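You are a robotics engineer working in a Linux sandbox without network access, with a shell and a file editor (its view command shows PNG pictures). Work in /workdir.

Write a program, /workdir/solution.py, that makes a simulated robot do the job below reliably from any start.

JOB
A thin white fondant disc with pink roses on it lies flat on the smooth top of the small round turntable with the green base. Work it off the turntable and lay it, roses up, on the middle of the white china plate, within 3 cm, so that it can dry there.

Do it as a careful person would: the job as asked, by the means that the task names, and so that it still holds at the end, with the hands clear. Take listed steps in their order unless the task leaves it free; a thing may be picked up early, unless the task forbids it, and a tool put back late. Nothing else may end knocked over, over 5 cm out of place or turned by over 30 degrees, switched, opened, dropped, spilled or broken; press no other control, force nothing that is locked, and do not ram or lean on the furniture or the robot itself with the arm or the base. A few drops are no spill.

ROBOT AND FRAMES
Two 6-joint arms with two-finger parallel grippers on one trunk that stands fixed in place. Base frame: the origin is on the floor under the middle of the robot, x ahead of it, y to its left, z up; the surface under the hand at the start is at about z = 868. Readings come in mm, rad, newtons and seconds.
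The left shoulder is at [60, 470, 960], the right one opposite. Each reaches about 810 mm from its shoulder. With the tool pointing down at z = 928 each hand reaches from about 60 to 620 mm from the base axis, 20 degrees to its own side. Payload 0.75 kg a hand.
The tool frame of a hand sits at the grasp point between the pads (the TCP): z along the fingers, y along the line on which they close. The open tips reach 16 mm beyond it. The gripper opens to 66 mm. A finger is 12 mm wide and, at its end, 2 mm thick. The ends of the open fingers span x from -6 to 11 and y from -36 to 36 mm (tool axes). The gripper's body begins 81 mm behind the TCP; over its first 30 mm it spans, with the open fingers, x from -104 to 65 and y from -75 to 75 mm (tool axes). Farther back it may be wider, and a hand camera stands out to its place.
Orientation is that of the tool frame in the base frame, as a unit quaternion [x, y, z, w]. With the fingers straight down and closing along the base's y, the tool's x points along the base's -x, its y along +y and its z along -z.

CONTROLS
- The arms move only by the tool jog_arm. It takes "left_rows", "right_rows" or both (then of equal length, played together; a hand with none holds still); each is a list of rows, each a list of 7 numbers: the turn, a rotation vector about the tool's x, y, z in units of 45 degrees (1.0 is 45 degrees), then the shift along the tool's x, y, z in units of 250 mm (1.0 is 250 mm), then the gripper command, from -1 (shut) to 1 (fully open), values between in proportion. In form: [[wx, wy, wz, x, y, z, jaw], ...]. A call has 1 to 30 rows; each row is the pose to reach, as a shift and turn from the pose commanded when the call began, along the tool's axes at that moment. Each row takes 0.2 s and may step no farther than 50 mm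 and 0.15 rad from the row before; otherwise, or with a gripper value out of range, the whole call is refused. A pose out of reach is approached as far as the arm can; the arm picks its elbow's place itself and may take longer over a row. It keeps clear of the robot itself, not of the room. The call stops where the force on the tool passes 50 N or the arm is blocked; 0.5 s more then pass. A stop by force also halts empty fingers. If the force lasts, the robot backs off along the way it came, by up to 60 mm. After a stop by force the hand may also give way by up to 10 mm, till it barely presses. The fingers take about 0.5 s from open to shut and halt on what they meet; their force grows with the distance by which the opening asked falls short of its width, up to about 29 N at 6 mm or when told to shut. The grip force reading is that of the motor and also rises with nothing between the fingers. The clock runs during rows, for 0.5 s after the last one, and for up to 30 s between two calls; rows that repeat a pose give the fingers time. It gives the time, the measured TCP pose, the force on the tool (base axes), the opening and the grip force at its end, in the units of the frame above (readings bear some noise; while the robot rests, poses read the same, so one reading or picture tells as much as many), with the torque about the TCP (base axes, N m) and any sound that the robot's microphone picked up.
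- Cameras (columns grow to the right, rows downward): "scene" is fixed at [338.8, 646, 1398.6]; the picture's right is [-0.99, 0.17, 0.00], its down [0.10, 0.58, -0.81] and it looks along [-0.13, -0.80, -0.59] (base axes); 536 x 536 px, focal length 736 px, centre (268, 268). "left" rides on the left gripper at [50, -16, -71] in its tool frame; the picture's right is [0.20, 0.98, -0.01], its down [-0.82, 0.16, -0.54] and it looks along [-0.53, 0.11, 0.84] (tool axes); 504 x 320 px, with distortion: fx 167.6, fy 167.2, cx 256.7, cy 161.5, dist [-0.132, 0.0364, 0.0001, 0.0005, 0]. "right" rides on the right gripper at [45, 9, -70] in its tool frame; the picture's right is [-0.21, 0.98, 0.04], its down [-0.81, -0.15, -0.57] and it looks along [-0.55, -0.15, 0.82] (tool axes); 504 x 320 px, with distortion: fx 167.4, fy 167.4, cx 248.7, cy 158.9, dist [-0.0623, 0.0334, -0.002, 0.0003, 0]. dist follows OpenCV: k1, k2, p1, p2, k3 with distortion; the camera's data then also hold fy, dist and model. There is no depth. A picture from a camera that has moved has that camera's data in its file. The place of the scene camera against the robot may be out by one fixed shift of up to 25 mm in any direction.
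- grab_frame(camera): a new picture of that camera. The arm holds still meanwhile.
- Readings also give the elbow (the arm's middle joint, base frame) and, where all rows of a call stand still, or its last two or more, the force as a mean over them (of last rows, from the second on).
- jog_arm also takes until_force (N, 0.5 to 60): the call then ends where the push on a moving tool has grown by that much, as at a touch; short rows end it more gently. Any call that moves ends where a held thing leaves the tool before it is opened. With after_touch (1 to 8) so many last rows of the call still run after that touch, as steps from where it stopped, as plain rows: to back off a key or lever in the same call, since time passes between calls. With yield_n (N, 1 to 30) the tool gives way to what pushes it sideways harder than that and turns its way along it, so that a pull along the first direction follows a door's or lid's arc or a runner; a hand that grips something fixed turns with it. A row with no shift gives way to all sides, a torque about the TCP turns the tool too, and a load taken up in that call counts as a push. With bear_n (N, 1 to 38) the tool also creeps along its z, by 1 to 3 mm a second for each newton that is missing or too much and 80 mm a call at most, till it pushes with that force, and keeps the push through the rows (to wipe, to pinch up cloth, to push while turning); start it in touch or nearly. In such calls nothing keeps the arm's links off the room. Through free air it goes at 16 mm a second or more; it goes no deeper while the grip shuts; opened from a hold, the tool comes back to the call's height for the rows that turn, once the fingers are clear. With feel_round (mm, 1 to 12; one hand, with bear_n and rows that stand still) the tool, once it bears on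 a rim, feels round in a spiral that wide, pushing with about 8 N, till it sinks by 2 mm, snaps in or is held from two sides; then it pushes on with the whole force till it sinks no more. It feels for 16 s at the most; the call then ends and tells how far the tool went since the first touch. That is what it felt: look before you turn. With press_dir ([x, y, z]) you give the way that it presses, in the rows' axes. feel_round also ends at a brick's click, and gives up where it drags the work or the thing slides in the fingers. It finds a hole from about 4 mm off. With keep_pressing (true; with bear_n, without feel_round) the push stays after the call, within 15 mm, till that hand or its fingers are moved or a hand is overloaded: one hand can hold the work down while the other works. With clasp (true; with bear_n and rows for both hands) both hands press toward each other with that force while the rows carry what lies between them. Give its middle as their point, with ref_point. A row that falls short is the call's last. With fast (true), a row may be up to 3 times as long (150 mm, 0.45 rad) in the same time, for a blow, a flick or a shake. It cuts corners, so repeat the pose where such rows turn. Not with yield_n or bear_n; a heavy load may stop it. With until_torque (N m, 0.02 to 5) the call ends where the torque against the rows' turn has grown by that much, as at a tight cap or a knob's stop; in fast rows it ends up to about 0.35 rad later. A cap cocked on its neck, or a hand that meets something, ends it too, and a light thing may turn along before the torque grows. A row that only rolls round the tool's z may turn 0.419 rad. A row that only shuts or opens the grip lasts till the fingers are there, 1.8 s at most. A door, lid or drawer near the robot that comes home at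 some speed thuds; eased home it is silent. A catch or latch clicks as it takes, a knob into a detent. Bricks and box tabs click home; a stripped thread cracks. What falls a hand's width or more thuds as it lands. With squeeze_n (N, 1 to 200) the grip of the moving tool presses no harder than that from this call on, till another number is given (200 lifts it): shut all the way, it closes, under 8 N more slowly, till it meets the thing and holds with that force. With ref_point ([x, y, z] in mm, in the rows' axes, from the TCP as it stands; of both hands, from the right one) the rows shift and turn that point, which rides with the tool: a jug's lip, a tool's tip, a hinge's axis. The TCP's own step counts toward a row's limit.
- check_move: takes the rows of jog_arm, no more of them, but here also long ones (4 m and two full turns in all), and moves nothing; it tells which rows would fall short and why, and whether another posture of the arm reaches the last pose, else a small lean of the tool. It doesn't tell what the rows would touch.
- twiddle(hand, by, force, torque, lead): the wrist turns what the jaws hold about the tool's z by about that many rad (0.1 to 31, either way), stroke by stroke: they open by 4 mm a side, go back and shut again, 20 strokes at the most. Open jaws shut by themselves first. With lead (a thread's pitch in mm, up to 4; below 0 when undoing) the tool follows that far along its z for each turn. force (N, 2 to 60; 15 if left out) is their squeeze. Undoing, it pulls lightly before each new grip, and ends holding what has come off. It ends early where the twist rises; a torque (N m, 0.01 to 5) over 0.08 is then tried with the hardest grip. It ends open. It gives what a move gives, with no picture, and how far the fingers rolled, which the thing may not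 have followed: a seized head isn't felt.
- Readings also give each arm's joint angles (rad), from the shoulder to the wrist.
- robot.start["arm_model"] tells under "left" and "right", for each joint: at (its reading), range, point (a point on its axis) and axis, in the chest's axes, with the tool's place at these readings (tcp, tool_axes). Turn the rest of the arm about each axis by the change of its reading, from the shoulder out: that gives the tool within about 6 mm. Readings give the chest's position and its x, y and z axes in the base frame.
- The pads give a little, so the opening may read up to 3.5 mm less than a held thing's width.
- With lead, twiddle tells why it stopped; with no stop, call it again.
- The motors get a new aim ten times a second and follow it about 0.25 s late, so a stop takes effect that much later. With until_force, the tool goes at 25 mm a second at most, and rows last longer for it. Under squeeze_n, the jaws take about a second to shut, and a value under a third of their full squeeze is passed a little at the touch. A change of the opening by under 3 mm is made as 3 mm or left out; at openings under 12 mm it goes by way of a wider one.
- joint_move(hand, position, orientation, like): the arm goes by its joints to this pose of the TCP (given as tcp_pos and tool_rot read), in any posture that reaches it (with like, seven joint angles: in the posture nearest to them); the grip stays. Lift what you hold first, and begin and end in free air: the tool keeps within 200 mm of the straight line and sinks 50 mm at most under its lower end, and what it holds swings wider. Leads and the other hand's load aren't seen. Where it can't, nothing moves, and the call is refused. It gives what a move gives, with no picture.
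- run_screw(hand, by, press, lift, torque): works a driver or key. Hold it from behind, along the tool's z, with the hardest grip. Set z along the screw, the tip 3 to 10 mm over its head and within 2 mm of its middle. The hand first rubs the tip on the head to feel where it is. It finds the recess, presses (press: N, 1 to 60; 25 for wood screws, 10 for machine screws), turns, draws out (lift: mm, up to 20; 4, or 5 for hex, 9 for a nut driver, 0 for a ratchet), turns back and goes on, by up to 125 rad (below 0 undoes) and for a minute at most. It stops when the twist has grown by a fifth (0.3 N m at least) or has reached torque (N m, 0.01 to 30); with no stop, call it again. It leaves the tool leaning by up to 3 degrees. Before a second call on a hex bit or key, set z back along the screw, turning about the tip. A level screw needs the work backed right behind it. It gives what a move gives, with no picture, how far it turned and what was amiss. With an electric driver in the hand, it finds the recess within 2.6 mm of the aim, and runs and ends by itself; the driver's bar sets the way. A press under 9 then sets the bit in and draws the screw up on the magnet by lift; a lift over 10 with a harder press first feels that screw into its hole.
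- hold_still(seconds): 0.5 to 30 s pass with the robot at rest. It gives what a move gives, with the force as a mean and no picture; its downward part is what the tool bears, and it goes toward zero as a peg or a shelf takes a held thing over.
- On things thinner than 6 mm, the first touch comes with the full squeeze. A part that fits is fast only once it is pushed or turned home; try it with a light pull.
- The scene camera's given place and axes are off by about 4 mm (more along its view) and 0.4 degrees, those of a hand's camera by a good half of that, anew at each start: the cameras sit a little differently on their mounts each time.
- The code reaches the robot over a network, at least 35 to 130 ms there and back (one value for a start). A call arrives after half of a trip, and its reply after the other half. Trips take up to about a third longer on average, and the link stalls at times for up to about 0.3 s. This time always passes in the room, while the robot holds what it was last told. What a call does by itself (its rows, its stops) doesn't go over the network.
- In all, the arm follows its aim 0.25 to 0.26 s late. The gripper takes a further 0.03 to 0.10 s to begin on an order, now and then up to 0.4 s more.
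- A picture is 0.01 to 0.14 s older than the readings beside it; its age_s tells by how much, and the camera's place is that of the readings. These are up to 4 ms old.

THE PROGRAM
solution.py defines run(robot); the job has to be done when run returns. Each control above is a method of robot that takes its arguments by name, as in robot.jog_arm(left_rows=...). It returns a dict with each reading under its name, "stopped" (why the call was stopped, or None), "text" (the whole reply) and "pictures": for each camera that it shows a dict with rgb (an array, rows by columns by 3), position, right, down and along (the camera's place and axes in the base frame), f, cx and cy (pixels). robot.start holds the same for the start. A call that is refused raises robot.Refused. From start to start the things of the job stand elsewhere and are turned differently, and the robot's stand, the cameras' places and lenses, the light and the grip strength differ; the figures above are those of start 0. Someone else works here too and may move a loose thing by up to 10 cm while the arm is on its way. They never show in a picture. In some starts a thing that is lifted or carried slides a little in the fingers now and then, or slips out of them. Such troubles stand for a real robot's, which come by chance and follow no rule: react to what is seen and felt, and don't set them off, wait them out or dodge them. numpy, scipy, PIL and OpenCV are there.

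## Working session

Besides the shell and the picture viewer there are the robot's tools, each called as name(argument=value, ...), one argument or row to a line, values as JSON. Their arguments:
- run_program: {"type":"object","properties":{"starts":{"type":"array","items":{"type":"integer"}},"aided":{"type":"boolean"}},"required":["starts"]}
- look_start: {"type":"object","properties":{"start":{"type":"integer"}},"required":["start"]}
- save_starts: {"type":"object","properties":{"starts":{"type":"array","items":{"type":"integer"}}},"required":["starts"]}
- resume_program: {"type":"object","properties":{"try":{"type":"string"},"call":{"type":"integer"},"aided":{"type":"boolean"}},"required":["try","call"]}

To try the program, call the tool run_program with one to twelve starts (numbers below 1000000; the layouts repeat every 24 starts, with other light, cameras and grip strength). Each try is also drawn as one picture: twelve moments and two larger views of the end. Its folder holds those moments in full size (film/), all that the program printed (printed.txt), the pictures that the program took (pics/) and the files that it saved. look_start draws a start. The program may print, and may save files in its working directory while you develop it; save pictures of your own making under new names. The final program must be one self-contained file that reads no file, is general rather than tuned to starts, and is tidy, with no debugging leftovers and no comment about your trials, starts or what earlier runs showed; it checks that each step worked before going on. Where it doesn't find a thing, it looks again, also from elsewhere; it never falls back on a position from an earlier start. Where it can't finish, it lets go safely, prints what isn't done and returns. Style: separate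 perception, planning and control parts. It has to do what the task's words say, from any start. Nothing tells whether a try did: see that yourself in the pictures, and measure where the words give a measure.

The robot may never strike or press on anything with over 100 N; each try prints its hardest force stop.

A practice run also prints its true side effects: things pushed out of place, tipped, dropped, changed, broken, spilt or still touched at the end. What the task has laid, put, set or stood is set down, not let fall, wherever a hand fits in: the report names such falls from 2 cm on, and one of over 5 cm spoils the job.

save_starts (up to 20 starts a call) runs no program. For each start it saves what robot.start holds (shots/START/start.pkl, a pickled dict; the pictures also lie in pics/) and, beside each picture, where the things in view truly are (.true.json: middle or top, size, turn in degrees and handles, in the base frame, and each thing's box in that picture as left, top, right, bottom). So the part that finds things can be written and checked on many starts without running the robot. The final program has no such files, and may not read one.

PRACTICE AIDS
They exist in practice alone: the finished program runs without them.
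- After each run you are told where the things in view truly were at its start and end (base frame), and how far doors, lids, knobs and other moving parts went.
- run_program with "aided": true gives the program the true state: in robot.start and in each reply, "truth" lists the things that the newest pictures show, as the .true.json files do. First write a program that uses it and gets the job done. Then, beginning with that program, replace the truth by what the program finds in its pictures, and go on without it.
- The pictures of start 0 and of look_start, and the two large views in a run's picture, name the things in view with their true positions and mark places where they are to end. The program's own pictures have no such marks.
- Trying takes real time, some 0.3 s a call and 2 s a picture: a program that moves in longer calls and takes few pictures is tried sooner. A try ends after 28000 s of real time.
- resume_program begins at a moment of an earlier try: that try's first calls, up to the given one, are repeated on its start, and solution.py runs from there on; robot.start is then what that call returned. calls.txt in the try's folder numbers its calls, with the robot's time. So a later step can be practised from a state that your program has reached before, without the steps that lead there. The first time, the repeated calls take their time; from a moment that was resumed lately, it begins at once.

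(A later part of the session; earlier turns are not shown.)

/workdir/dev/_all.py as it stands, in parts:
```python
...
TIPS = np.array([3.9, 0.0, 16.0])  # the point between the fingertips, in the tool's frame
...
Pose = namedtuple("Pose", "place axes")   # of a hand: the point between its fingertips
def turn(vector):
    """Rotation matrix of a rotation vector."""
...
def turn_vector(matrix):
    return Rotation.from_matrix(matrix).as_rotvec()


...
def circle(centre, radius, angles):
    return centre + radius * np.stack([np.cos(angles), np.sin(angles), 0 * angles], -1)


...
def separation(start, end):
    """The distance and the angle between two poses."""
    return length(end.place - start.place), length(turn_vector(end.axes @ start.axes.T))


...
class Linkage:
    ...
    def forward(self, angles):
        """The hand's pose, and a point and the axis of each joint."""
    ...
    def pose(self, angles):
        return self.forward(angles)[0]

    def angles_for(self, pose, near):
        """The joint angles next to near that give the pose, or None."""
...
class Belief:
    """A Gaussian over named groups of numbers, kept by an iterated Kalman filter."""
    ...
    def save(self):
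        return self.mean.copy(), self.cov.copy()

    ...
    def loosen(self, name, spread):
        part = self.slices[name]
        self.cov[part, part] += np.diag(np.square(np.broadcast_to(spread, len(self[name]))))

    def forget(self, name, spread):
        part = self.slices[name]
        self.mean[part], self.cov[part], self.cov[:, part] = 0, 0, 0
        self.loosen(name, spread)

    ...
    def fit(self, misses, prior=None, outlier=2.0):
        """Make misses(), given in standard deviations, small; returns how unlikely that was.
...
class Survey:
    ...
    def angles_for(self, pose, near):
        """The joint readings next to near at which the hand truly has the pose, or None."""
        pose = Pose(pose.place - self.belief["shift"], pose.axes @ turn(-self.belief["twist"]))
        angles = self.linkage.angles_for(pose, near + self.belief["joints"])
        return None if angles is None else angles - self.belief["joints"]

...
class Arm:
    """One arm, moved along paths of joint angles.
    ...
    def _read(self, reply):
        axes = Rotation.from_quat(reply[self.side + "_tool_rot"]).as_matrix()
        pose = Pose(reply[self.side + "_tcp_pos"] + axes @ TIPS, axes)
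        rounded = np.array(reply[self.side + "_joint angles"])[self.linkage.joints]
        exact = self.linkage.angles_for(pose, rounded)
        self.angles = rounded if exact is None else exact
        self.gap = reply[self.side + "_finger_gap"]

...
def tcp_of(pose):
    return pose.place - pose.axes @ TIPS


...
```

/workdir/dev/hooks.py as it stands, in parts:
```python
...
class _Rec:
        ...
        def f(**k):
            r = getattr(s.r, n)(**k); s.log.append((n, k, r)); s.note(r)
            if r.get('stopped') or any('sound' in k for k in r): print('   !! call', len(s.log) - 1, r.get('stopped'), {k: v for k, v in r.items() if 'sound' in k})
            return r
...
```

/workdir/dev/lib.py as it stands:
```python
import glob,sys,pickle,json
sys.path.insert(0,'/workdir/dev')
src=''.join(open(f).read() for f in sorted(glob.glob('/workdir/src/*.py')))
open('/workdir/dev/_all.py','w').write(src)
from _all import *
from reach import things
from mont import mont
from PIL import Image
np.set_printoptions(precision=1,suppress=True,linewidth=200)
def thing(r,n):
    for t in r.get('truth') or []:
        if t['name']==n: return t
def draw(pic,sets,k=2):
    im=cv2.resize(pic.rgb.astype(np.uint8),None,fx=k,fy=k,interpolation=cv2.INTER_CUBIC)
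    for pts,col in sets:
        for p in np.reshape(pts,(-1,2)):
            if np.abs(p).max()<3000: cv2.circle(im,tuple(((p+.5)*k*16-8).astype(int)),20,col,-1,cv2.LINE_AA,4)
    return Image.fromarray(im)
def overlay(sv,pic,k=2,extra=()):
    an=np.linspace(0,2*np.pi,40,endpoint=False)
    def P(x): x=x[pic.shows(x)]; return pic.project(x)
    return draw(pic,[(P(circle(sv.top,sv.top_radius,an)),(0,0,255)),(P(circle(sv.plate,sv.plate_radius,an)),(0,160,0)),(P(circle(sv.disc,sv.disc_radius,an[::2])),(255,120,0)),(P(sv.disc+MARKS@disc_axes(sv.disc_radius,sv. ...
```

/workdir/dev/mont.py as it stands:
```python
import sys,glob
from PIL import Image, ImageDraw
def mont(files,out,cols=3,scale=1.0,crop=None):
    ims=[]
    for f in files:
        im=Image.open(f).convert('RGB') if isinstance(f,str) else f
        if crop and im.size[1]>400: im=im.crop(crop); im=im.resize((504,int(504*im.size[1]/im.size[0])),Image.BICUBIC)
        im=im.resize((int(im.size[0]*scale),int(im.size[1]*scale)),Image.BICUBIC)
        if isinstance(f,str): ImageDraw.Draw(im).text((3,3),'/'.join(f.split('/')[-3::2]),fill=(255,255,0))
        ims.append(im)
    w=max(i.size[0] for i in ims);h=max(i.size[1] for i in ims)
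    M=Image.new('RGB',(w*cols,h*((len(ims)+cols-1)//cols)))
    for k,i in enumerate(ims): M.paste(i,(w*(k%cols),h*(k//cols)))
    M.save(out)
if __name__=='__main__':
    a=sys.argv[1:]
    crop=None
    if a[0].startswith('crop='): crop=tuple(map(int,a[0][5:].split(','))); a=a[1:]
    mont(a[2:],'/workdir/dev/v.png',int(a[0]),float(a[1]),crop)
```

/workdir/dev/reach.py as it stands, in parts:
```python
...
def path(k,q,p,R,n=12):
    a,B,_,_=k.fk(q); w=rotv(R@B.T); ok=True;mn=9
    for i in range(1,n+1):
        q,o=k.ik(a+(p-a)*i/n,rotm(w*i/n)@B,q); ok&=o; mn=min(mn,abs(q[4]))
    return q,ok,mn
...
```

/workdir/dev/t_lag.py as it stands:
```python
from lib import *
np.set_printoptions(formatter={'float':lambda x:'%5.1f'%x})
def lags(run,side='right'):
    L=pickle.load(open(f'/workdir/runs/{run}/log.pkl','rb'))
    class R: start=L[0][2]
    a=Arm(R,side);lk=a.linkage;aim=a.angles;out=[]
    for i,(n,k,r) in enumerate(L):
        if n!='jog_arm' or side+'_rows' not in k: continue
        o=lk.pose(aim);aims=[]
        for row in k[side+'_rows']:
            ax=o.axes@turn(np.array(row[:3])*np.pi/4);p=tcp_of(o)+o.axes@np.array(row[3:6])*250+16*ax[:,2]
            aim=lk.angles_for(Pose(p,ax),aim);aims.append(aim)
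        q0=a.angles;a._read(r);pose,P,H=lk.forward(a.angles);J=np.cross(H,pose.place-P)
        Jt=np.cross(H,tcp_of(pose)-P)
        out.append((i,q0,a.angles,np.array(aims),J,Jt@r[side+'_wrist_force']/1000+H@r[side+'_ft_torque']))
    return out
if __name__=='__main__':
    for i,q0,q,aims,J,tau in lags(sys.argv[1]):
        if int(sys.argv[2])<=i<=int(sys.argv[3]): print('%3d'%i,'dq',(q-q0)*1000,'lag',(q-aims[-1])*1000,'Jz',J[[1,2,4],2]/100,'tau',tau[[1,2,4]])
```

```bash
cd /workdir/dev && export OMP_NUM_THREADS=1 && sed -i 's/+16\*ax\[:,2\]/+ax@TIPS/' t_lag.py && python3 t_lag.py 012_start5 0 130 | cut -c1-190
```

```text
  4 dq [1647.9 302.0 -512.6 -490.9 -161.7 1573.5] lag [  3.9   2.6  21.9  -8.2  -6.9   1.9] Jz [ -5.1  -3.5  -0.7] tau [  2.3   6.0   4.7]
  5 dq [ 39.3 128.0 -205.2 -42.7  71.9 -13.8] lag [  6.1   8.2  12.7 -13.2   1.8   2.1] Jz [ -5.3  -3.4  -0.7] tau [  2.7   5.7   5.2]
  8 dq [-97.2  84.9  50.0  81.7 -169.3  28.6] lag [  7.6  -1.5  26.9 -17.1  -1.7   0.2] Jz [ -5.7  -3.6  -0.7] tau [  2.4   6.2   5.9]
 11 dq [-182.8 215.0 -323.1 391.9  99.7 -700.0] lag [  6.0  -4.5  28.6 -20.6 -11.1   5.1] Jz [ -6.1  -3.6  -0.8] tau [  4.4   6.3   5.9]
 14 dq [ -1.9   3.0  -6.6   5.4   6.3  -7.2] lag [  4.1  -1.5  22.0 -15.2  -4.8  -2.2] Jz [ -6.1  -3.6  -0.8] tau [  4.1   6.2   6.0]
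 15 dq [  6.6  -9.5 226.9 -90.2 -388.1 102.1] lag [  1.8  21.8  -9.9 -17.8  13.1  -0.9] Jz [ -6.6  -4.1  -1.1] tau [ -3.5  -4.2  -2.7]
 18 dq [-91.7 -288.2 532.6  41.3 -258.7 -58.8] lag [  3.8  46.1  -7.3 -17.9  10.6   1.3] Jz [ -6.0  -4.1  -1.1] tau [ -0.8  -6.3  -4.4]
 21 dq [ 12.2 -72.8  39.3  -5.1  32.0  12.8] lag [  5.2  45.3  -2.8 -23.1  -5.9   7.9] Jz [ -5.9  -4.1  -1.1] tau [ -0.1  -5.5  -4.4]
 22 dq [  0.2  -3.9 -127.3   4.6 115.6 -11.1] lag [  5.4  43.9   7.2 -23.6   1.9  11.5] Jz [ -5.9  -4.2  -1.2] tau [  5.2   3.9   1.0]
 25 dq [133.0 170.7 -468.4 -149.1 593.1 498.2] lag [  5.2   6.1   7.7 -16.6  -1.5  -1.1] Jz [ -5.5  -3.4  -0.6] tau [  2.1   4.0   3.5]
 28 dq [-26.9  -0.6 175.0   7.1 -159.0  22.1] lag [  8.2   4.4   0.1 -19.3   2.3   1.6] Jz [ -5.6  -3.5  -0.5] tau [ -3.2  -2.7  -0.9]
 31 dq [ -0.9   0.4   1.5   1.6  -0.7  -0.5] lag [  7.3   4.9   1.6 -17.7   1.7   1.1] Jz [ -5.6  -3.5  -0.5] tau [ -3.1  -2.9  -1.1]
 32 dq [-21.8 229.4 -301.5 -154.6 142.1 308.4] lag [  5.8   3.0  14.8 -12.5  -4.4  -6.2] Jz [ -5.9  -3.3  -0.4] tau [  3.6   6.2   6.1]
 35 dq [ -6.1  -2.9  60.0  16.0 -45.7  27.9] lag [  5.9  53.9  -6.9 -15.1   4.3   1.4] Jz [ -5.9  -3.3  -0.4] tau [  0.7  -2.6  -4.0]
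 38 dq [  2.9  -7.8  27.9  -6.4 -17.4   8.1] lag [  1.8  61.5 -21.6 -10.0  15.5  -2.9] Jz [ -5.9  -3.3  -0.4] tau [ -2.5  -6.9  -7.3]
 41 dq [  0.8 -21.5  59.0  -3.3 -43.7  16.8] lag [  2.7  41.8   2.3 -13.4  -3.6  -0.2] Jz [ -5.9  -3.4  -0.4] tau [ -0.9  -3.8  -4.2]
 44 dq [  2.2  -2.5   7.7  -8.2  -8.1   1.0] lag [  8.8  -3.1  -8.2 -26.2   1.8  -5.3] Jz [ -5.9  -3.4  -0.4] tau [-11.0  -9.8  -5.0]
 47 dq [ -1.8  14.1 -78.2  -1.5  59.0 -25.1] lag [  6.9   3.0  15.9 -18.3  -0.5   4.3] Jz [ -5.9  -3.3  -0.4] tau [  3.8   6.8   6.3]
 48 dq [ -1.3   2.9  18.6  12.5 -10.6  -2.6] lag [  5.5   3.8   2.2 -20.5   1.0   1.8] Jz [ -5.9  -3.3  -0.4] tau [ -3.7  -2.9  -1.2]
 51 dq [  0.5 -16.1  47.3   2.6 -31.6  21.2] lag [  6.0  48.1  -0.3 -18.6   2.0  -3.2] Jz [ -5.9  -3.3  -0.4] tau [ -2.6  -6.9  -6.8]
 54 dq [ 17.7 -31.0  59.4  -2.4 -18.0  28.8] lag [  1.7  47.4   3.1 -12.5  -2.7  -3.8] Jz [ -5.8  -3.3  -0.4] tau [ -2.4  -7.1  -6.8]
 57 dq [ 25.9 -29.2  49.8  -7.3  -1.6  38.7] lag [  0.6  51.9  -7.8  -9.7   7.5  -3.2] Jz [ -5.7  -3.3  -0.3] tau [ -2.5  -7.3  -6.7]
 60 dq [ 25.1 -29.5  48.5  -8.1  -9.9  31.4] lag [ -1.7  53.3 -14.6  -7.0   8.8  -5.9] Jz [ -5.6  -3.3  -0.3] tau [ -2.1  -7.0  -6.4]
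 63 dq [ 28.8 -14.5  25.2 -19.6  -0.2  31.7] lag [  0.8  59.0 -25.9 -15.3  13.2  -2.9] Jz [ -5.6  -3.3  -0.3] tau [ -2.1  -6.8  -6.2]
 66 dq [ 16.8 -23.5  40.9  -0.1 -10.1  20.7] lag [  0.6  54.3 -16.8 -15.4   8.9  -2.1] Jz [ -5.5  -3.3  -0.3] tau [ -1.5  -6.4  -5.9]
 69 dq [ 26.3 -10.0 -80.5  -4.1  89.1 -14.8] lag [  1.1  55.3   0.4 -14.5   6.4  -0.4] Jz [ -5.5  -3.2  -0.3] tau [  3.8   2.2   0.0]
 70 dq [  3.0  37.4 -164.0  -3.4 108.4 -52.7] lag [  4.1   7.0  10.3 -14.1  -2.0   4.8] Jz [ -5.5  -3.2  -0.3] tau [  3.2   6.4   5.8]
 73 dq [ -1.0 -180.9 153.7 146.0 -59.1 -357.9] lag [  7.4  44.9   6.6 -23.2  -2.7   9.9] Jz [ -5.3  -3.3  -0.5] tau [  2.7   0.6  -1.1]
 76 dq [-136.3 241.3 -316.8 272.0 141.9 -629.8] lag [  8.6   5.3   8.3 -21.3  -0.1   3.6] Jz [ -5.6  -3.1  -0.3] tau [  0.2   1.1   1.6]
 79 dq [ -1.2  -2.6   5.0   2.4  -3.2  -4.4] lag [  7.4   2.6  13.3 -19.0  -3.3  -0.8] Jz [ -5.6  -3.1  -0.3] tau [ -0.2   0.8   1.3]
 80 dq [  7.6 -17.9 195.5 -149.4 -250.1 399.4] lag [  3.1   7.4   8.7 -12.6   0.1   2.0] Jz [ -5.9  -3.4  -0.5] tau [  0.3   1.4   1.5]
 83 dq [ -0.3 -13.0  47.0  -0.9 -46.4   8.2] lag [  2.2  59.7 -22.5 -12.9  16.0   1.8] Jz [ -5.9  -3.5  -0.5] tau [ -3.4  -7.9  -6.8]
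 86 dq [  2.0 -11.8  47.6  -1.0 -37.7   8.1] lag [  3.7  56.9 -19.0 -13.1  15.4   2.5] Jz [ -5.9  -3.5  -0.5] tau [ -2.3  -7.3  -6.5]
 89 dq [  9.7 -57.6 102.9  -6.4 -46.1  17.7] lag [  2.0  52.1 -11.4 -14.9  11.2   0.9] Jz [ -5.8  -3.5  -0.5] tau [ -2.1  -7.2  -6.1]
 92 dq [ 17.0 -53.9  95.4  -8.7 -43.9  25.1] lag [  4.4  46.0  -5.5 -17.0   4.8   1.8] Jz [ -5.7  -3.5  -0.5] tau [ -2.8  -7.7  -5.7]
 95 dq [  8.1 -34.1  57.9  -3.5 -21.8  14.7] lag [  2.2  45.8  -7.4 -17.9   5.6  -0.8] Jz [ -5.6  -3.5  -0.5] tau [ -2.4  -6.9  -5.0]
 98 dq [  6.0 -19.5  32.4  -1.0 -12.8  10.5] lag [  1.6  38.8  -0.3 -19.0   0.9   0.1] Jz [ -5.5  -3.5  -0.5] tau [ -1.6  -6.6  -5.0]
101 dq [ -0.0   2.0  -3.5   1.7   3.2  -0.6] lag [  1.2  -7.8  17.3 -17.3  -5.3  -1.2] Jz [ -5.5  -3.5  -0.5] tau [  0.4   4.9   4.2]
104 dq [  0.8   8.6 -13.8   0.0   5.2  -0.1] lag [  1.4  -3.2   6.4 -15.9  -0.8  -1.8] Jz [ -5.6  -3.5  -0.5] tau [ -2.0   1.2   2.3]
107 dq [  1.3   1.0  -0.7  -3.5   0.0   3.9] lag [  1.5  -3.9 -12.7 -19.5   5.8   1.7] Jz [ -5.6  -3.5  -0.5] tau [ -5.9  -4.6  -1.2]
110 dq [  0.9  -0.0   2.2  -1.7  -3.8  -0.5] lag [  2.3  -4.9 -11.6 -27.9   2.9   8.5] Jz [ -5.6  -3.5  -0.5] tau [ -8.6  -7.5  -2.5]
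113 dq [  0.5  -0.7  -1.6   1.4   9.6  -0.7] lag [  2.8  -8.0 -12.8 -29.4   3.2   7.9] Jz [ -5.6  -3.5  -0.5] tau [ -3.9   0.4   2.1]
116 dq [ -0.3   0.2   0.1   3.0  -3.1  -0.4] lag [  2.5  -6.4 -18.5 -27.6  12.6   8.5] Jz [ -5.6  -3.5  -0.5] tau [ -8.2  -6.5  -1.7]
119 dq [  0.1   1.0  -1.3   0.5  -0.0  -4.1] lag [  0.5  -8.2 -17.9 -18.7  13.3   4.4] Jz [ -5.6  -3.5  -0.5] tau [ -5.7  -1.6   1.5]
122 dq [  4.4  -0.7   3.7  -8.8 -12.2   8.9] lag [  3.8  -8.8 -17.6 -26.3   3.8   4.5] Jz [ -5.6  -3.5  -0.5] tau [ -8.4  -6.7  -1.9]
125 dq [ -2.3   6.4 -11.6   7.8   6.4  -2.5] lag [  5.2  -8.0  -1.0 -27.2  -2.7   7.8] Jz [ -5.6  -3.5  -0.5] tau [ -2.5   3.0   3.8]
128 dq [  0.7   6.4 -11.8  -0.2  11.5   1.4] lag [ -0.0  -5.7 -12.8 -19.6   3.9   1.9] Jz [ -5.6  -3.5  -0.5] tau [ -2.6   2.3   3.3]
```

```bash
cd /workdir/dev && export OMP_NUM_THREADS=1 && cat > mklag.py <<'EOF'
from lib import *
import os,re
def data(run):
    L=pickle.load(open(f'/workdir/runs/{run}/log.pkl','rb'))
    who={}
    for l in open(f'/workdir/runs/{run}/out.txt'):
        m=re.match(r'\s*(\d+) (move|grip) (\S+)',l)
        if m: who[int(m[1])]=m[3] if m[2]=='move' else 'grip'
    res={}
    for side in ('left','right'):
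        class R: start=L[0][2]
        a=Arm(R,side);lk=a.linkage;aim=a.angles;out=[]
        for i,(n,k,r) in enumerate(L):
            if n=='joint_move' and k['hand']==side:
                a._read(r); aim=np.array(k['like'])[lk.joints]; continue
            if n!='jog_arm' or side+'_rows' not in k: continue
            o=lk.pose(aim);aims=[aim]
            for row in k[side+'_rows']:
                ax=o.axes@turn(np.array(row[:3])*np.pi/4);p=tcp_of(o)+o.axes@np.array(row[3:6])*250+ax@TIPS
                aim=lk.angles_for(Pose(p,ax),aim);aims.append(aim)
                if aim is None: break
            if aim is None: break
            q0=a.angles;a._read(r)
            out.append(dict(i=i,q0=q0,q=a.angles,aims=np.array(aims),who=who.get(i,'?'),gap=a.gap))
            if r['stopped']: break
        res[side]=(lk,out)
    return res
if __name__=='__main__':
    D={}
    for d in sorted(glob.glob('/workdir/runs/0[1-9][0-9]_*')):
        if os.path.exists(d+'/log.pkl'):
            D[os.path.basename(d)]=data(os.path.basename(d)); print(d,{s:len(v[1]) for s,v in D[os.path.basename(d)].items()})
    pickle.dump(D,open('/tmp/lag.pkl','wb'))
EOF
python3 mklag.py; python3 -c "import matplotlib; print(matplotlib.__version__)"
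```

```text
/workdir/runs/010_start0 {'left': 1, 'right': 6}
/workdir/runs/010_start1 {'left': 1, 'right': 45}
/workdir/runs/010_start12 {'left': 1, 'right': 6}
/workdir/runs/010_start19 {'left': 1, 'right': 43}
/workdir/runs/010_start3 {'left': 1, 'right': 25}
/workdir/runs/010_start8 {'left': 6, 'right': 1}
/workdir/runs/011_start0 {'left': 1, 'right': 120}
/workdir/runs/011_start10 {'left': 140, 'right': 1}
/workdir/runs/011_start12 {'left': 1, 'right': 45}
/workdir/runs/011_start15 {'left': 1, 'right': 49}
/workdir/runs/011_start2 {'left': 1, 'right': 40}
/workdir/runs/011_start3 {'left': 1, 'right': 65}
/workdir/runs/011_start5 {'left': 1, 'right': 132}
/workdir/runs/011_start8 {'left': 60, 'right': 1}
/workdir/runs/012_start0 {'left': 1, 'right': 34}
/workdir/runs/012_start10 {'left': 38, 'right': 1}
/workdir/runs/012_start3 {'left': 1, 'right': 37}
/workdir/runs/012_start4 {'left': 1, 'right': 52}
/workdir/runs/012_start5 {'left': 1, 'right': 78}
/workdir/runs/012_start6 {'left': 1, 'right': 36}
/workdir/runs/012_start7 {'left': 1, 'right': 39}
/workdir/runs/012_start8 {'left': 36, 'right': 1}Traceback (most recent call last):
  File "<string>", line 1, in <module>
    import matplotlib; print(matplotlib.__version__)
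    ^^^^^^^^^^^^^^^^^
ModuleNotFoundError: No module named 'matplotlib'
```

```bash
cd /workdir/dev && export OMP_NUM_THREADS=1 && cat > t_lag2.py <<'EOF'
from lib import *
D=pickle.load(open('/tmp/lag.pkl','rb'))
np.set_printoptions(formatter={'float':lambda x:'%5.1f'%x})
def lastway(m):
    # direction of the last significant change in aim
    a=m['aims'];w=np.zeros(6)
    for d in np.diff(a,axis=0): w=np.where(np.abs(d)>0.0007,np.sign(d),w)
    return w
W,H=1000,700
im=np.full((H*1,W*3//2,3),255,np.uint8)
cols=[(200,0,0),(0,150,0),(0,0,220),(200,120,0),(150,0,150),(0,150,150),(90,90,90),(0,0,0)]
k=0
for run,res in D.items():
    if not run.startswith('012'): continue
    for side,(lk,out) in res.items():
        if len(out)<20: continue
        for m in out:
            if m['who'] in('?','grip'): continue
            w=lastway(m);dq=m['q']-m['q0'];lag=(m['q']-m['aims'][-1])*1000
            pose,P,Hh=lk.forward(m['q']);J=np.cross(Hh,pose.place-P);Jw=np.cross(Hh,P[4]-P)
            # weak-direction-free shoulder lag: z lag / lever
            z=(J[:,2]@lag)/J[1,2]
            for col,(x,y) in enumerate(((-Jw[1,2],lag[1]),(-Jw[1,2],z),(-Jw[2,2]*1.5,lag[2]))):
                j=2 if col==2 else 1
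                if w[j]*dq[j]<0.004: continue
                p=(int(col*500+x*0.75),int(450-y*6))
                cv2.circle(im,p,3,cols[k],-1 if w[j]>0 else 1,cv2.LINE_AA)
        cv2.putText(im,run,(10,20+k*16),0,.5,cols[k]);k+=1
for y in range(-40,80,10): cv2.line(im,(0,450-y*6),(1500,450-y*6),(220,220,220) if y else (0,0,0));cv2.putText(im,str(y),(0,450-y*6),0,.4,(0,0,0))
for c in range(3):
    for x in range(0,660,100): cv2.line(im,(int(c*500+x*.75),0),(int(c*500+x*.75),700),(220,220,220) if x else (0,0,0))
Image.fromarray(im).save('v.png')
EOF
python3 t_lag2.py
```

```text
(no output)
```

View /workdir/dev/v.png

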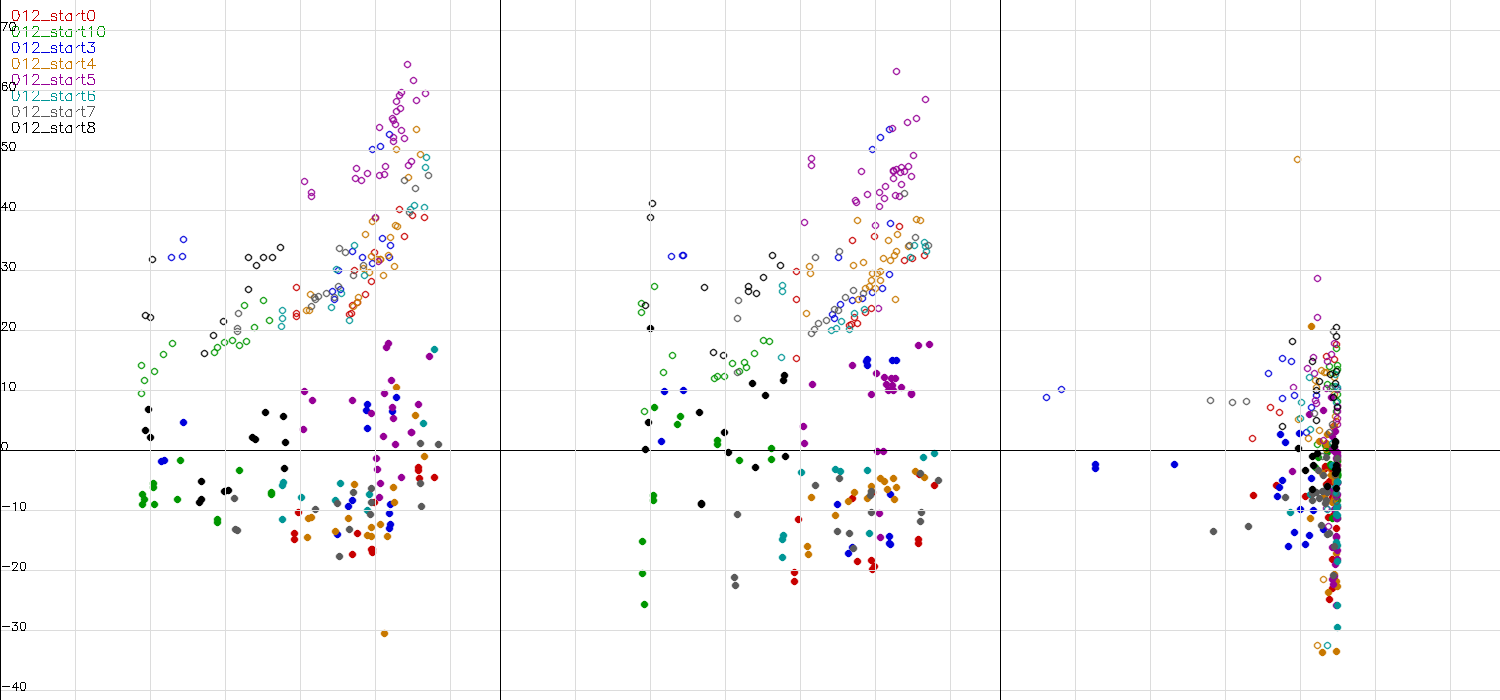

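```bash
cd /workdir/dev && export OMP_NUM_THREADS=1 && cat > t_lag3.py <<'EOF'
from lib import *
D=pickle.load(open('/tmp/lag.pkl','rb'))
np.set_printoptions(formatter={'float':lambda x:'%5.1f'%x})
def lastway(m):
    a=m['aims'];w=np.zeros(6)
    for d in np.diff(a,axis=0): w=np.where(np.abs(d)>0.0007,np.sign(d),w)
    return w
def screw(lk,q):
    pose,P,H=lk.forward(q);return np.vstack([H.T,np.cross(P,H).T])
def load(lk,q):
    pose,P,H=lk.forward(q)
    g=np.zeros(6)
    for mass,pt,upto in ((1.0,P[2],2),(1.0,P[4],3),(1.0,pose.place-130*pose.axes[:,2],6)):
        g[:upto]+=-mass*np.cross(H,pt-P)[:upto,2]/1000
    return g
if __name__=='__main__':
  for run,res in D.items():
    for side,(lk,out) in res.items():
        if len(out)<20: continue
        A=[];b=[];meta=[]
        S0=screw(lk,out[0]['q0'])
        for m in out:
            if m['who'] in('?','grip') or 'lay' in m['who']: continue
            if m['q'][4]<0: break
            w=lastway(m);dq=m['q']-m['q0'];lag=(m['q']-m['aims'][-1])*1000;g=load(lk,m['q'])
            F=np.hstack([-np.linalg.solve(screw(lk,m['q']),S0),np.diag(g),np.diag(-w),np.diag(-w*np.abs(g))])
            for j in range(6):
                if w[j]*dq[j]>0.004: A.append(F[j]);b.append(lag[j]);meta.append((m['i'],j))
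        A=np.array(A);b=np.array(b);meta=np.array(meta);wt=np.ones(len(b))
        for it in range(8):
            x=np.linalg.solve((A.T*wt)@A+0.01*np.eye(24),(A.T*wt)@b);r=b-A@x;wt=1/(1+(r/3)**2)
        print(run.ljust(11),side[0],'lag0',x[:6],'sag',x[[7,8,10]],'k0',x[12:18],'k1',x[[19,20,22]],'mad',np.array([np.median(np.abs(r[meta[:,1]==j])) for j in range(6)]))
        print('      rot0',1000*turn_vector(lk.pose(out[0]['q0']-x[:6]/1000).axes@np.diag([-1,1,-1.])), 'read',1000*turn_vector(lk.pose(out[0]['q0']).axes@np.diag([-1,1,-1.])),load(lk,out[0]['q0'])*10)
EOF
python3 t_lag3.py
```

```text
010_start1  r lag0 [ -1.0  11.0   8.2  -0.1  -1.7  -3.1] sag [ 20.3  13.1  -7.7] k0 [  1.9   7.0   3.3   2.3   3.8   3.6] k1 [ 10.5   8.9  12.3] mad [  1.0   1.1   1.5   1.8   2.2   1.4]
      rot0 [  5.4  -3.1  -0.1] read [ -8.0   8.0   2.0] [  0.0   8.6   5.9  -0.0  -0.0   0.0]
010_start19 r lag0 [  1.6  10.4   4.5  -2.3  -0.8   0.6] sag [ 17.9  10.3  -3.0] k0 [  3.3  10.5   2.9   3.1   4.1   3.9] k1 [  8.3  11.1  -7.6] mad [  0.9   0.9   1.6   1.4   2.2   1.4]
      rot0 [  2.4   0.7  -0.7] read [-10.0   8.0   0.0] [  0.0   9.1   5.9  -0.0  -0.0   0.0]
010_start3  r lag0 [ -0.3  12.3   8.9   0.0  -1.6  -1.6] sag [ 17.7  14.7  -6.2] k0 [  2.0  10.5   0.4   0.3   4.1   1.1] k1 [  8.1  11.9  -1.8] mad [  0.8   1.0   2.5   2.1   2.5   3.6]
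      rot0 [  5.6  -5.8  -1.3] read [-10.0   6.0   0.0] [  0.0  10.9   6.0  -0.0  -0.0   0.0]
011_start0  r lag0 [ -0.4   9.0  11.3  -0.7  -2.3  -0.9] sag [ 13.4  17.1  -2.6] k0 [  2.6   1.4   9.5   0.7   4.1   1.9] k1 [ 17.2  -1.2  -1.2] mad [  1.1   1.8   2.5   1.4   2.8   2.3]
      rot0 [  2.9  -2.0   1.6] read [-12.0   8.0   2.0] [  0.0  11.7   5.9  -0.0  -0.0   0.0]
011_start10 l lag0 [  0.3  12.9  -0.8  -0.7  -2.4   1.3] sag [ 27.0  -3.1   2.8] k0 [  2.4  19.7  14.4   2.6   3.6   4.4] k1 [ -7.0 -14.1   7.3] mad [  1.2   1.2   2.0   1.8   2.1   2.5]
      rot0 [ -2.4  -1.4   4.7] read [  0.0   8.0   6.0] [  0.0   5.8   5.6  -0.0  -0.0  -0.0]
011_start12 r lag0 [  0.7   6.8   4.4  -1.5  -0.0  -1.0] sag [ 15.5  10.2   6.0] k0 [  3.4  14.7   2.7   1.1   4.2   0.9] k1 [  6.3  10.9   6.2] mad [  0.5   1.9   1.9   1.1   0.9   2.1]
      rot0 [  1.6   0.1   0.3] read [ -8.0   6.0   2.0] [  0.0   9.2   6.0  -0.0  -0.0   0.0]
011_start15 r lag0 [ -0.1  14.0   9.1   0.1  -1.2  -0.8] sag [ 20.9  18.4  -1.6] k0 [  2.5   9.4   7.1   1.7   3.0   1.1] k1 [  8.4  -0.1  -5.1] mad [  0.8   1.4   2.6   2.1   3.1   2.4]
      rot0 [  4.5  -6.4  -0.7] read [-10.0  10.0   0.0] [  0.0   9.7   5.9  -0.0  -0.0   0.0]
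011_start2  r lag0 [  1.1   9.1   2.6  -1.4   1.3   0.8] sag [ 15.9   5.6 -10.9] k0 [  1.8   5.5  -0.2   2.0   6.6   3.8] k1 [ 12.1  14.8   1.1] mad [  0.9   1.6   2.7   1.8   3.0   3.4]
      rot0 [  1.0   1.0   1.7] read [-10.0   8.0   2.0] [  0.0   9.8   6.0  -0.0  -0.0   0.0]
011_start3  r lag0 [ -0.3   6.1  15.1   0.1  -0.8   0.2] sag [ 12.1  29.5   3.4] k0 [  1.9   8.5   2.2   1.9   3.9   1.2] k1 [ 10.6   7.3  -0.2] mad [  0.8   1.6   2.3   1.6   2.0   1.8]
      rot0 [  6.2  -6.4   0.5] read [-10.0   6.0   0.0] [  0.0  10.9   6.0  -0.0  -0.0   0.0]
011_start5  r lag0 [-15.7  10.4   2.6  14.1   1.2 -14.6] sag [  7.0  21.9  54.3] k0 [  1.5  -5.9  17.2   2.0   6.1   3.8] k1 [ 22.1  -7.8  -1.1] mad [  1.0   3.5   7.4   1.6   4.1   2.2]
      rot0 [  1.7  25.7  -0.5] read [ 22.0  28.0  -0.0] [  0.0   8.1   5.9   0.0  -0.1  -0.0]
011_start8  l lag0 [ -2.5   7.7   8.9   3.0  -2.7  -0.7] sag [ 21.1   8.6  -4.4] k0 [  2.8   8.4  -1.2   2.5   3.2   3.8] k1 [  8.5  14.2  -4.8] mad [  1.6   1.6   2.4   1.9   2.7   2.1]
      rot0 [ -9.8   6.3   0.8] read [-24.0   8.0   2.0] [  0.0   5.3   5.8   0.0  -0.0  -0.0]
012_start0  r lag0 [  0.8  12.7  -1.2  -2.2   0.3  -1.6] sag [ 15.1   5.0  -6.7] k0 [  3.9   7.6  -6.4   2.1   3.9   3.6] k1 [ 11.5  26.9   6.0] mad [  0.8   1.2   2.0   1.0   3.0   2.2]
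      rot0 [ -1.2   2.9  -0.2] read [-12.0   8.0   2.0] [  0.0  11.7   5.9  -0.0  -0.0   0.0]
012_start10 l lag0 [ -0.7   6.6   2.3   0.9  -1.0  -0.1] sag [ 18.1   7.3  -1.1] k0 [  2.8   7.6   0.4   0.6   5.1   4.7] k1 [  9.4  10.8   0.1] mad [  1.3   1.0   0.9   1.8   1.5   1.3]
      rot0 [ -0.6   0.0   5.7] read [  0.0   8.0   6.0] [  0.0   5.8   5.6  -0.0  -0.0  -0.0]
012_start3  r lag0 [  0.3   7.4   2.5  -1.8  -8.6   0.5] sag [ 18.0 -13.2  -2.3] k0 [  2.3   3.3   4.7   1.3   6.4   4.2] k1 [ 14.9   6.9  -1.9] mad [  1.0   1.7   1.9   0.6   3.1   3.7]
      rot0 [ -8.0   6.7   0.2] read [-10.0   6.0   0.0] [  0.0  10.9   6.0  -0.0  -0.0   0.0]
012_start4  r lag0 [  2.5  10.7  -0.0  -5.4  -2.9  -1.0] sag [ 18.5  -5.1  -6.2] k0 [  3.2   4.2  -0.8   2.9   3.1   3.5] k1 [ 14.6  13.0  -3.0] mad [  1.3   2.2   3.5   1.7   2.8   2.0]
      rot0 [ -0.8   6.3   0.8] read [-10.0   6.0   2.0] [  0.0  10.0   5.4  -0.0  -0.0   0.0]
012_start5  r lag0 [ -4.2  11.1   8.4   7.2  -4.0  -4.1] sag [ 18.9   0.7  19.8] k0 [  2.1  -5.0   8.8   2.6   2.7   2.7] k1 [ 22.5  -0.8   3.2] mad [  0.7   3.4   6.4   1.9   3.7   2.3]
      rot0 [  6.7  20.5  -0.7] read [ 22.0  28.0  -0.0] [  0.0   8.1   5.9   0.0  -0.1  -0.0]
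012_start6  r lag0 [  0.5   6.8   2.3  -0.1  -2.4   0.5] sag [ 15.6   3.9  -5.2] k0 [  2.8   6.9   5.9   2.0   3.2   4.2] k1 [ 10.1   4.5   2.0] mad [  0.7   1.9   2.1   1.0   1.9   1.8]
      rot0 [ -4.9   3.8   2.0] read [-10.0   8.0   2.0] [  0.0   8.4   5.9  -0.0  -0.0   0.0]
012_start7  r lag0 [  1.4   7.9   4.4  -2.9   0.1   0.9] sag [ 15.4   8.1  -1.7] k0 [  2.9  10.9  18.5   1.4   3.9   4.3] k1 [  7.3 -20.7   4.1] mad [  1.2   1.2   0.9   1.5   1.8   1.1]
      rot0 [  2.3   0.5   1.5] read [ -8.0   8.0   2.0] [  0.0   9.0   6.0  -0.0  -0.0   0.0]
012_start8  l lag0 [ -5.0   8.3   5.2   2.3  -2.5  -3.3] sag [ 18.5  12.9  -5.4] k0 [  1.8   5.4   2.1   1.0   4.7   3.0] k1 [ 12.1   8.9   3.6] mad [  1.7   0.8   1.5   1.2   2.8   1.8]
      rot0 [-12.9   6.7   0.8] read [-24.0   8.0   2.0] [  0.0   5.3   5.8   0.0  -0.0  -0.0]
```

```bash
cd /workdir/dev && export OMP_NUM_THREADS=1 && cat > t_lag4.py <<'EOF'
from t_lag3 import *
def evalm(masses=(1,1,1),sag=(0,17,10,0,0,0),k0=(2.8,8,3,2,4,3.5),k1=11,wander=1.0,qoff=(0.5,0.01),noise=2.0,ssag=3,sk=0.3,verbose=None,qslack=0.0,out=2.0):
    E=[]
    for run,res in D.items():
      for side,(lk,out_) in res.items():
        if len(out_)<20: continue
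        def load(q):
            pose,P,H=lk.forward(q);g=np.zeros(6)
            for mass,pt,upto in zip(masses,(P[2],P[4],pose.place-130*pose.axes[:,2]),(2,3,6)):
                g[:upto]+=-mass*np.cross(H,pt-P)[:upto,2]/1000
            return g
        def slopes(q):
            pose,P,H=lk.forward(q);return np.vstack([np.cross(H,home-P).T,H.T])
        q0=out_[0]['q0'];home=lk.pose(q0).place
        B=Belief(offset=(0,[3,3,4,.008,.008,.008]),wander=(0,[wander]*3),sag=(np.array(sag)/1000,[ssag/1000]*6),slack=(np.array(k0)/1000,(sk*np.array(k0)+0.5)/1000))
        aim=q0-0.6*B['sag']*load(q0);e=[]
        for m in out_:
            a,b,o=lk.pose(m['aims'][0]),lk.pose(m['aims'][-1]),lk.pose(aim)
            if m['q'][4]<0: break
            Rr=o.axes@a.axes.T
            new=lk.angles_for(Pose(o.place+Rr@(b.place-a.place),Rr@b.axes),m['aims'][-1])
            if new is None: break
            aim=new
            if m['who'] in('?','grip') and m is not out_[0]: continue
            w=lastway(m);dq=m['q']-m['q0'];g=load(m['q']);mv=w*dq>0.002
            Si=np.linalg.inv(slopes(aim))
            def miss(): return (aim+Si@B['offset']+Si[:,:3]@B['wander']+B['sag']*g-w*(B['slack']+k1/1000*np.abs(g))-m['q'])*mv
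            B.forget('wander',wander);d=separation(a,b)[0]
            B.loosen('offset',np.array([1,1,1,.002,.002,.002])*(qoff[0]+qoff[1]*d))
            B.loosen('slack',qslack/1000)
            pose,P,H=lk.forward(m['q']);J=np.cross(H,pose.place-P);err=-miss()@J
            B.fit(lambda:miss()/(noise/1000),outlier=out)
            aim=aim+Si@B['offset'];B['offset'][:]=0
            if 'lay' not in m['who'] and 'take' not in m['who'] and m is not out_[0] and mv[1]: e.append(err[2])
            if verbose==run: print(m['i'],m['who'],err,B['wander'],B['sag'][[1,2]]*1000,B['slack']*1000)
        E.append(np.array(e))
        if verbose==True: print(run,np.array(e[:28]))
    a=np.abs(np.concatenate(E));f=np.abs(np.concatenate([e[:8] for e in E]))
    return 'all med %.2f p90 %.2f mean %.2f| first med %.2f p90 %.2f max %.1f'%(np.median(a),np.percentile(a,90),np.minimum(a,6).mean(),np.median(f),np.percentile(f,90),f.max())
if __name__=='__main__':
    print(evalm(verbose=True))
EOF
time python3 t_lag4.py
```

```text
010_start1 [  0.6   0.3   0.1  -0.3   0.6   0.2  -0.8   0.4  -0.4  -0.1  -0.1   0.2  -0.4   0.5   0.3   0.4   0.7   0.6  -0.0]
010_start19 [  2.8   1.1  -0.0   0.7   0.3  -1.4   0.8   0.7   0.5   0.8   0.2   0.4   0.0  -0.6  -0.2]
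010_start3 [  1.0  -0.1   1.1   0.1  -1.2   1.9  -1.1  -0.2   0.1   0.3   0.4  -0.2   0.4   1.3  -1.3]
011_start0 [ -0.8   0.9   1.4  -0.0   1.1  -0.2  -0.3   1.0  -0.2   0.4  -0.2  -0.8  -0.1  -1.0   0.0  -0.8   0.1   0.6   4.6  -0.1  -0.0  -0.5  -0.9  -2.4   0.1   0.2   0.3   0.7]
011_start10 [ -0.8   0.5   2.5  -0.9  -0.0   0.1  -0.5   0.7  -0.3  -0.4  -0.4   1.0  -0.6   0.5   1.5  -1.0  -0.5   0.7  -0.3  -2.2  -0.0   0.7   2.3  -0.7  -0.2  -0.5   0.8   0.8]
011_start12 [  0.1  -0.6  -0.7  -0.0   0.6   0.1  -0.7  -0.0  -0.1  -0.1   0.2  -0.0   0.7   0.4  -0.3  -0.5   1.2  -0.0]
011_start15 [  0.1   1.3   2.0   0.5  -0.3   0.3   0.1  -1.2  -0.5   0.2  -2.7   0.2   0.6   0.3   0.4   0.7   0.6   0.2   0.9   0.0  -1.1]
011_start2 [ -2.2   0.1   1.6  -0.4  -1.4   0.7   0.8   0.2   0.7   0.2  -0.1   0.3  -0.3  -0.2   1.9]
011_start3 [  1.4   1.1   0.5  -0.9   0.6  -0.6  -0.7   0.3  -0.4  -2.4   1.0   1.1   0.8   0.3  -0.0  -0.9   0.1   0.2   0.1  -0.3   0.3   0.6   0.5  -0.2  -0.1   0.6   0.1   0.1]
011_start5 [  0.2  -3.8   1.8  -1.5  -1.3   0.1   0.2   1.1  -1.0   2.7  -3.4  -2.7  -1.2   8.6   1.4  -0.5  -0.8   5.2   0.0  -1.0   0.9   1.8  -3.5   1.2   1.3   1.3   1.8  -2.8]
011_start8 [ -0.1  -1.7   0.2   1.2   0.1   0.4   2.7  -0.0  -0.4   1.4  -0.6   0.5  -0.6   0.6  -0.6   0.3   0.7   0.1  -0.1  -0.8   0.5   0.1   1.2  -0.0  -1.2   0.2   0.5   0.1]
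012_start0 [  0.1   0.6   1.3   0.3  -0.3   0.4  -0.3   0.7   1.0   0.4   0.2  -0.3  -1.0]
012_start10 [ -0.5   0.3   0.0  -0.3  -0.7  -0.0   0.2   0.1  -0.6   0.0  -0.2  -0.1  -0.3  -0.1]
012_start3 [ -0.4   1.2  -0.2   0.1  -0.0  -1.0   1.4   0.9   0.3   0.1  -0.4  -0.6   0.6   0.1   0.5  -0.1]
012_start4 [  4.1   1.5  -0.5  -5.0   2.6   0.4   2.3   1.0  -0.6   1.5   4.8  -0.4  -1.0   0.5  -0.0   0.8   0.9   2.2  -1.7  -1.0  -1.6   0.3   0.9   0.9  -0.5   0.1  -0.3  -0.8]
012_start5 [  0.3   3.8   2.3  -0.3  -1.4   3.5  -0.1  -0.1  -1.5  -0.8  -0.4  -1.7   1.8   0.2   0.8   1.3   1.8   0.6   0.3  -1.2  -3.1   1.4  -0.4   0.3   0.1   1.5   1.6   2.6]
012_start6 [ -0.1   2.7   0.8  -0.6  -0.3  -0.3  -0.3   0.1  -0.2   0.4]
012_start7 [ -1.4   0.9   1.9  -0.3  -1.6   0.7   0.7  -2.9   0.9  -0.4  -0.0   0.4   0.7   0.4   0.5   0.4  -0.3  -0.7]
012_start8 [  0.2   0.2   0.6  -0.0  -0.1   0.6  -0.2  -0.2  -1.1   0.8   1.0   0.1   1.0]
all med 0.58 p90 1.93 mean 0.87| first med 0.57 p90 1.93 max 5.0
real	0m2.192s
user	0m2.159s
sys	0m0.031s
```

```bash
cd /workdir/dev && export OMP_NUM_THREADS=1 && python3 - <<'EOF'
from t_lag4 import *
for k in [dict(wander=0.1),dict(wander=0.5),dict(wander=2),dict(qoff=(0.2,0.005)),dict(qoff=(0.2,0.0)),dict(qoff=(1,0.02)),dict(noise=1.3),dict(noise=3),dict(ssag=6),dict(sk=0.5),dict(qslack=0.3),dict(out=1),dict(out=5),
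   dict(masses=(0,0,2.4),sag=(0,17,8,0,0,0)),dict(masses=(0,2.5,0),sag=(0,17,8,0,0,0)),dict(masses=(0,2.5,0),sag=(0,17,8,0,0,0),k0=(2.8,8,2,2,4,3.5)),dict(masses=(1,2,0)),dict(masses=(2,1.6,0),sag=(0,17,12,0,0,0)),dict(masses=(1,0,2)),dict(k1=14,k0=(2.8,4,2,2,4,3.5),sk=0.7),dict(sag=(0,17,17,0,0,0))]:
    print(str(k).ljust(75),evalm(**k))
EOF
```

```text
{'wander': 0.1}                                                             all med 0.61 p90 2.04 mean 0.91| first med 0.55 p90 1.81 max 5.2
{'wander': 0.5}                                                             all med 0.58 p90 2.02 mean 0.89| first med 0.54 p90 1.82 max 4.8
{'wander': 2}                                                               all med 0.54 p90 2.07 mean 0.88| first med 0.55 p90 2.02 max 5.1
{'qoff': (0.2, 0.005)}                                                      all med 0.50 p90 1.99 mean 0.84| first med 0.53 p90 2.05 max 4.6
{'qoff': (0.2, 0.0)}                                                        all med 0.47 p90 1.87 mean 0.82| first med 0.54 p90 1.95 max 4.5
{'qoff': (1, 0.02)}                                                         all med 0.62 p90 1.93 mean 0.91| first med 0.64 p90 2.05 max 5.6
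{'noise': 1.3}                                                              all med 0.61 p90 1.95 mean 0.90| first med 0.63 p90 2.06 max 4.7
{'noise': 3}                                                                all med 0.57 p90 1.99 mean 0.86| first med 0.52 p90 1.71 max 5.2
{'ssag': 6}                                                                 all med 0.57 p90 1.91 mean 0.88| first med 0.61 p90 1.91 max 5.3
{'sk': 0.5}                                                                 all med 0.58 p90 1.90 mean 0.88| first med 0.57 p90 2.06 max 4.1
{'qslack': 0.3}                                                             all med 0.56 p90 1.93 mean 0.87| first med 0.57 p90 1.92 max 4.9
{'out': 1}                                                                  all med 0.58 p90 1.93 mean 0.87| first med 0.61 p90 1.93 max 5.0
{'out': 5}                                                                  all med 0.58 p90 1.93 mean 0.87| first med 0.57 p90 1.93 max 5.0
{'masses': (0, 0, 2.4), 'sag': (0, 17, 8, 0, 0, 0)}                         all med 0.60 p90 2.14 mean 0.94| first med 0.65 p90 2.19 max 5.3
{'masses': (0, 2.5, 0), 'sag': (0, 17, 8, 0, 0, 0)}                         all med 0.60 p90 2.18 mean 0.94| first med 0.66 p90 2.25 max 5.3
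{'masses': (0, 2.5, 0), 'sag': (0, 17, 8, 0, 0, 0), 'k0': (2.8, 8, 2, 2, 4, 3.5)} all med 0.59 p90 2.10 mean 0.91| first med 0.64 p90 2.05 max 5.1
{'masses': (1, 2, 0)}                                                       all med 0.56 p90 1.95 mean 0.87| first med 0.54 p90 1.85 max 5.1
{'masses': (2, 1.6, 0), 'sag': (0, 17, 12, 0, 0, 0)}                        all med 0.57 p90 1.87 mean 0.86| first med 0.55 p90 1.84 max 4.6
{'masses': (1, 0, 2)}                                                       all med 0.57 p90 2.01 mean 0.88| first med 0.60 p90 2.11 max 4.8
{'k1': 14, 'k0': (2.8, 4, 2, 2, 4, 3.5), 'sk': 0.7}                         all med 0.59 p90 2.00 mean 0.90| first med 0.59 p90 2.13 max 5.1
{'sag': (0, 17, 17, 0, 0, 0)}                                               all med 0.57 p90 1.93 mean 0.87| first med 0.58 p90 1.92 max 4.6
```

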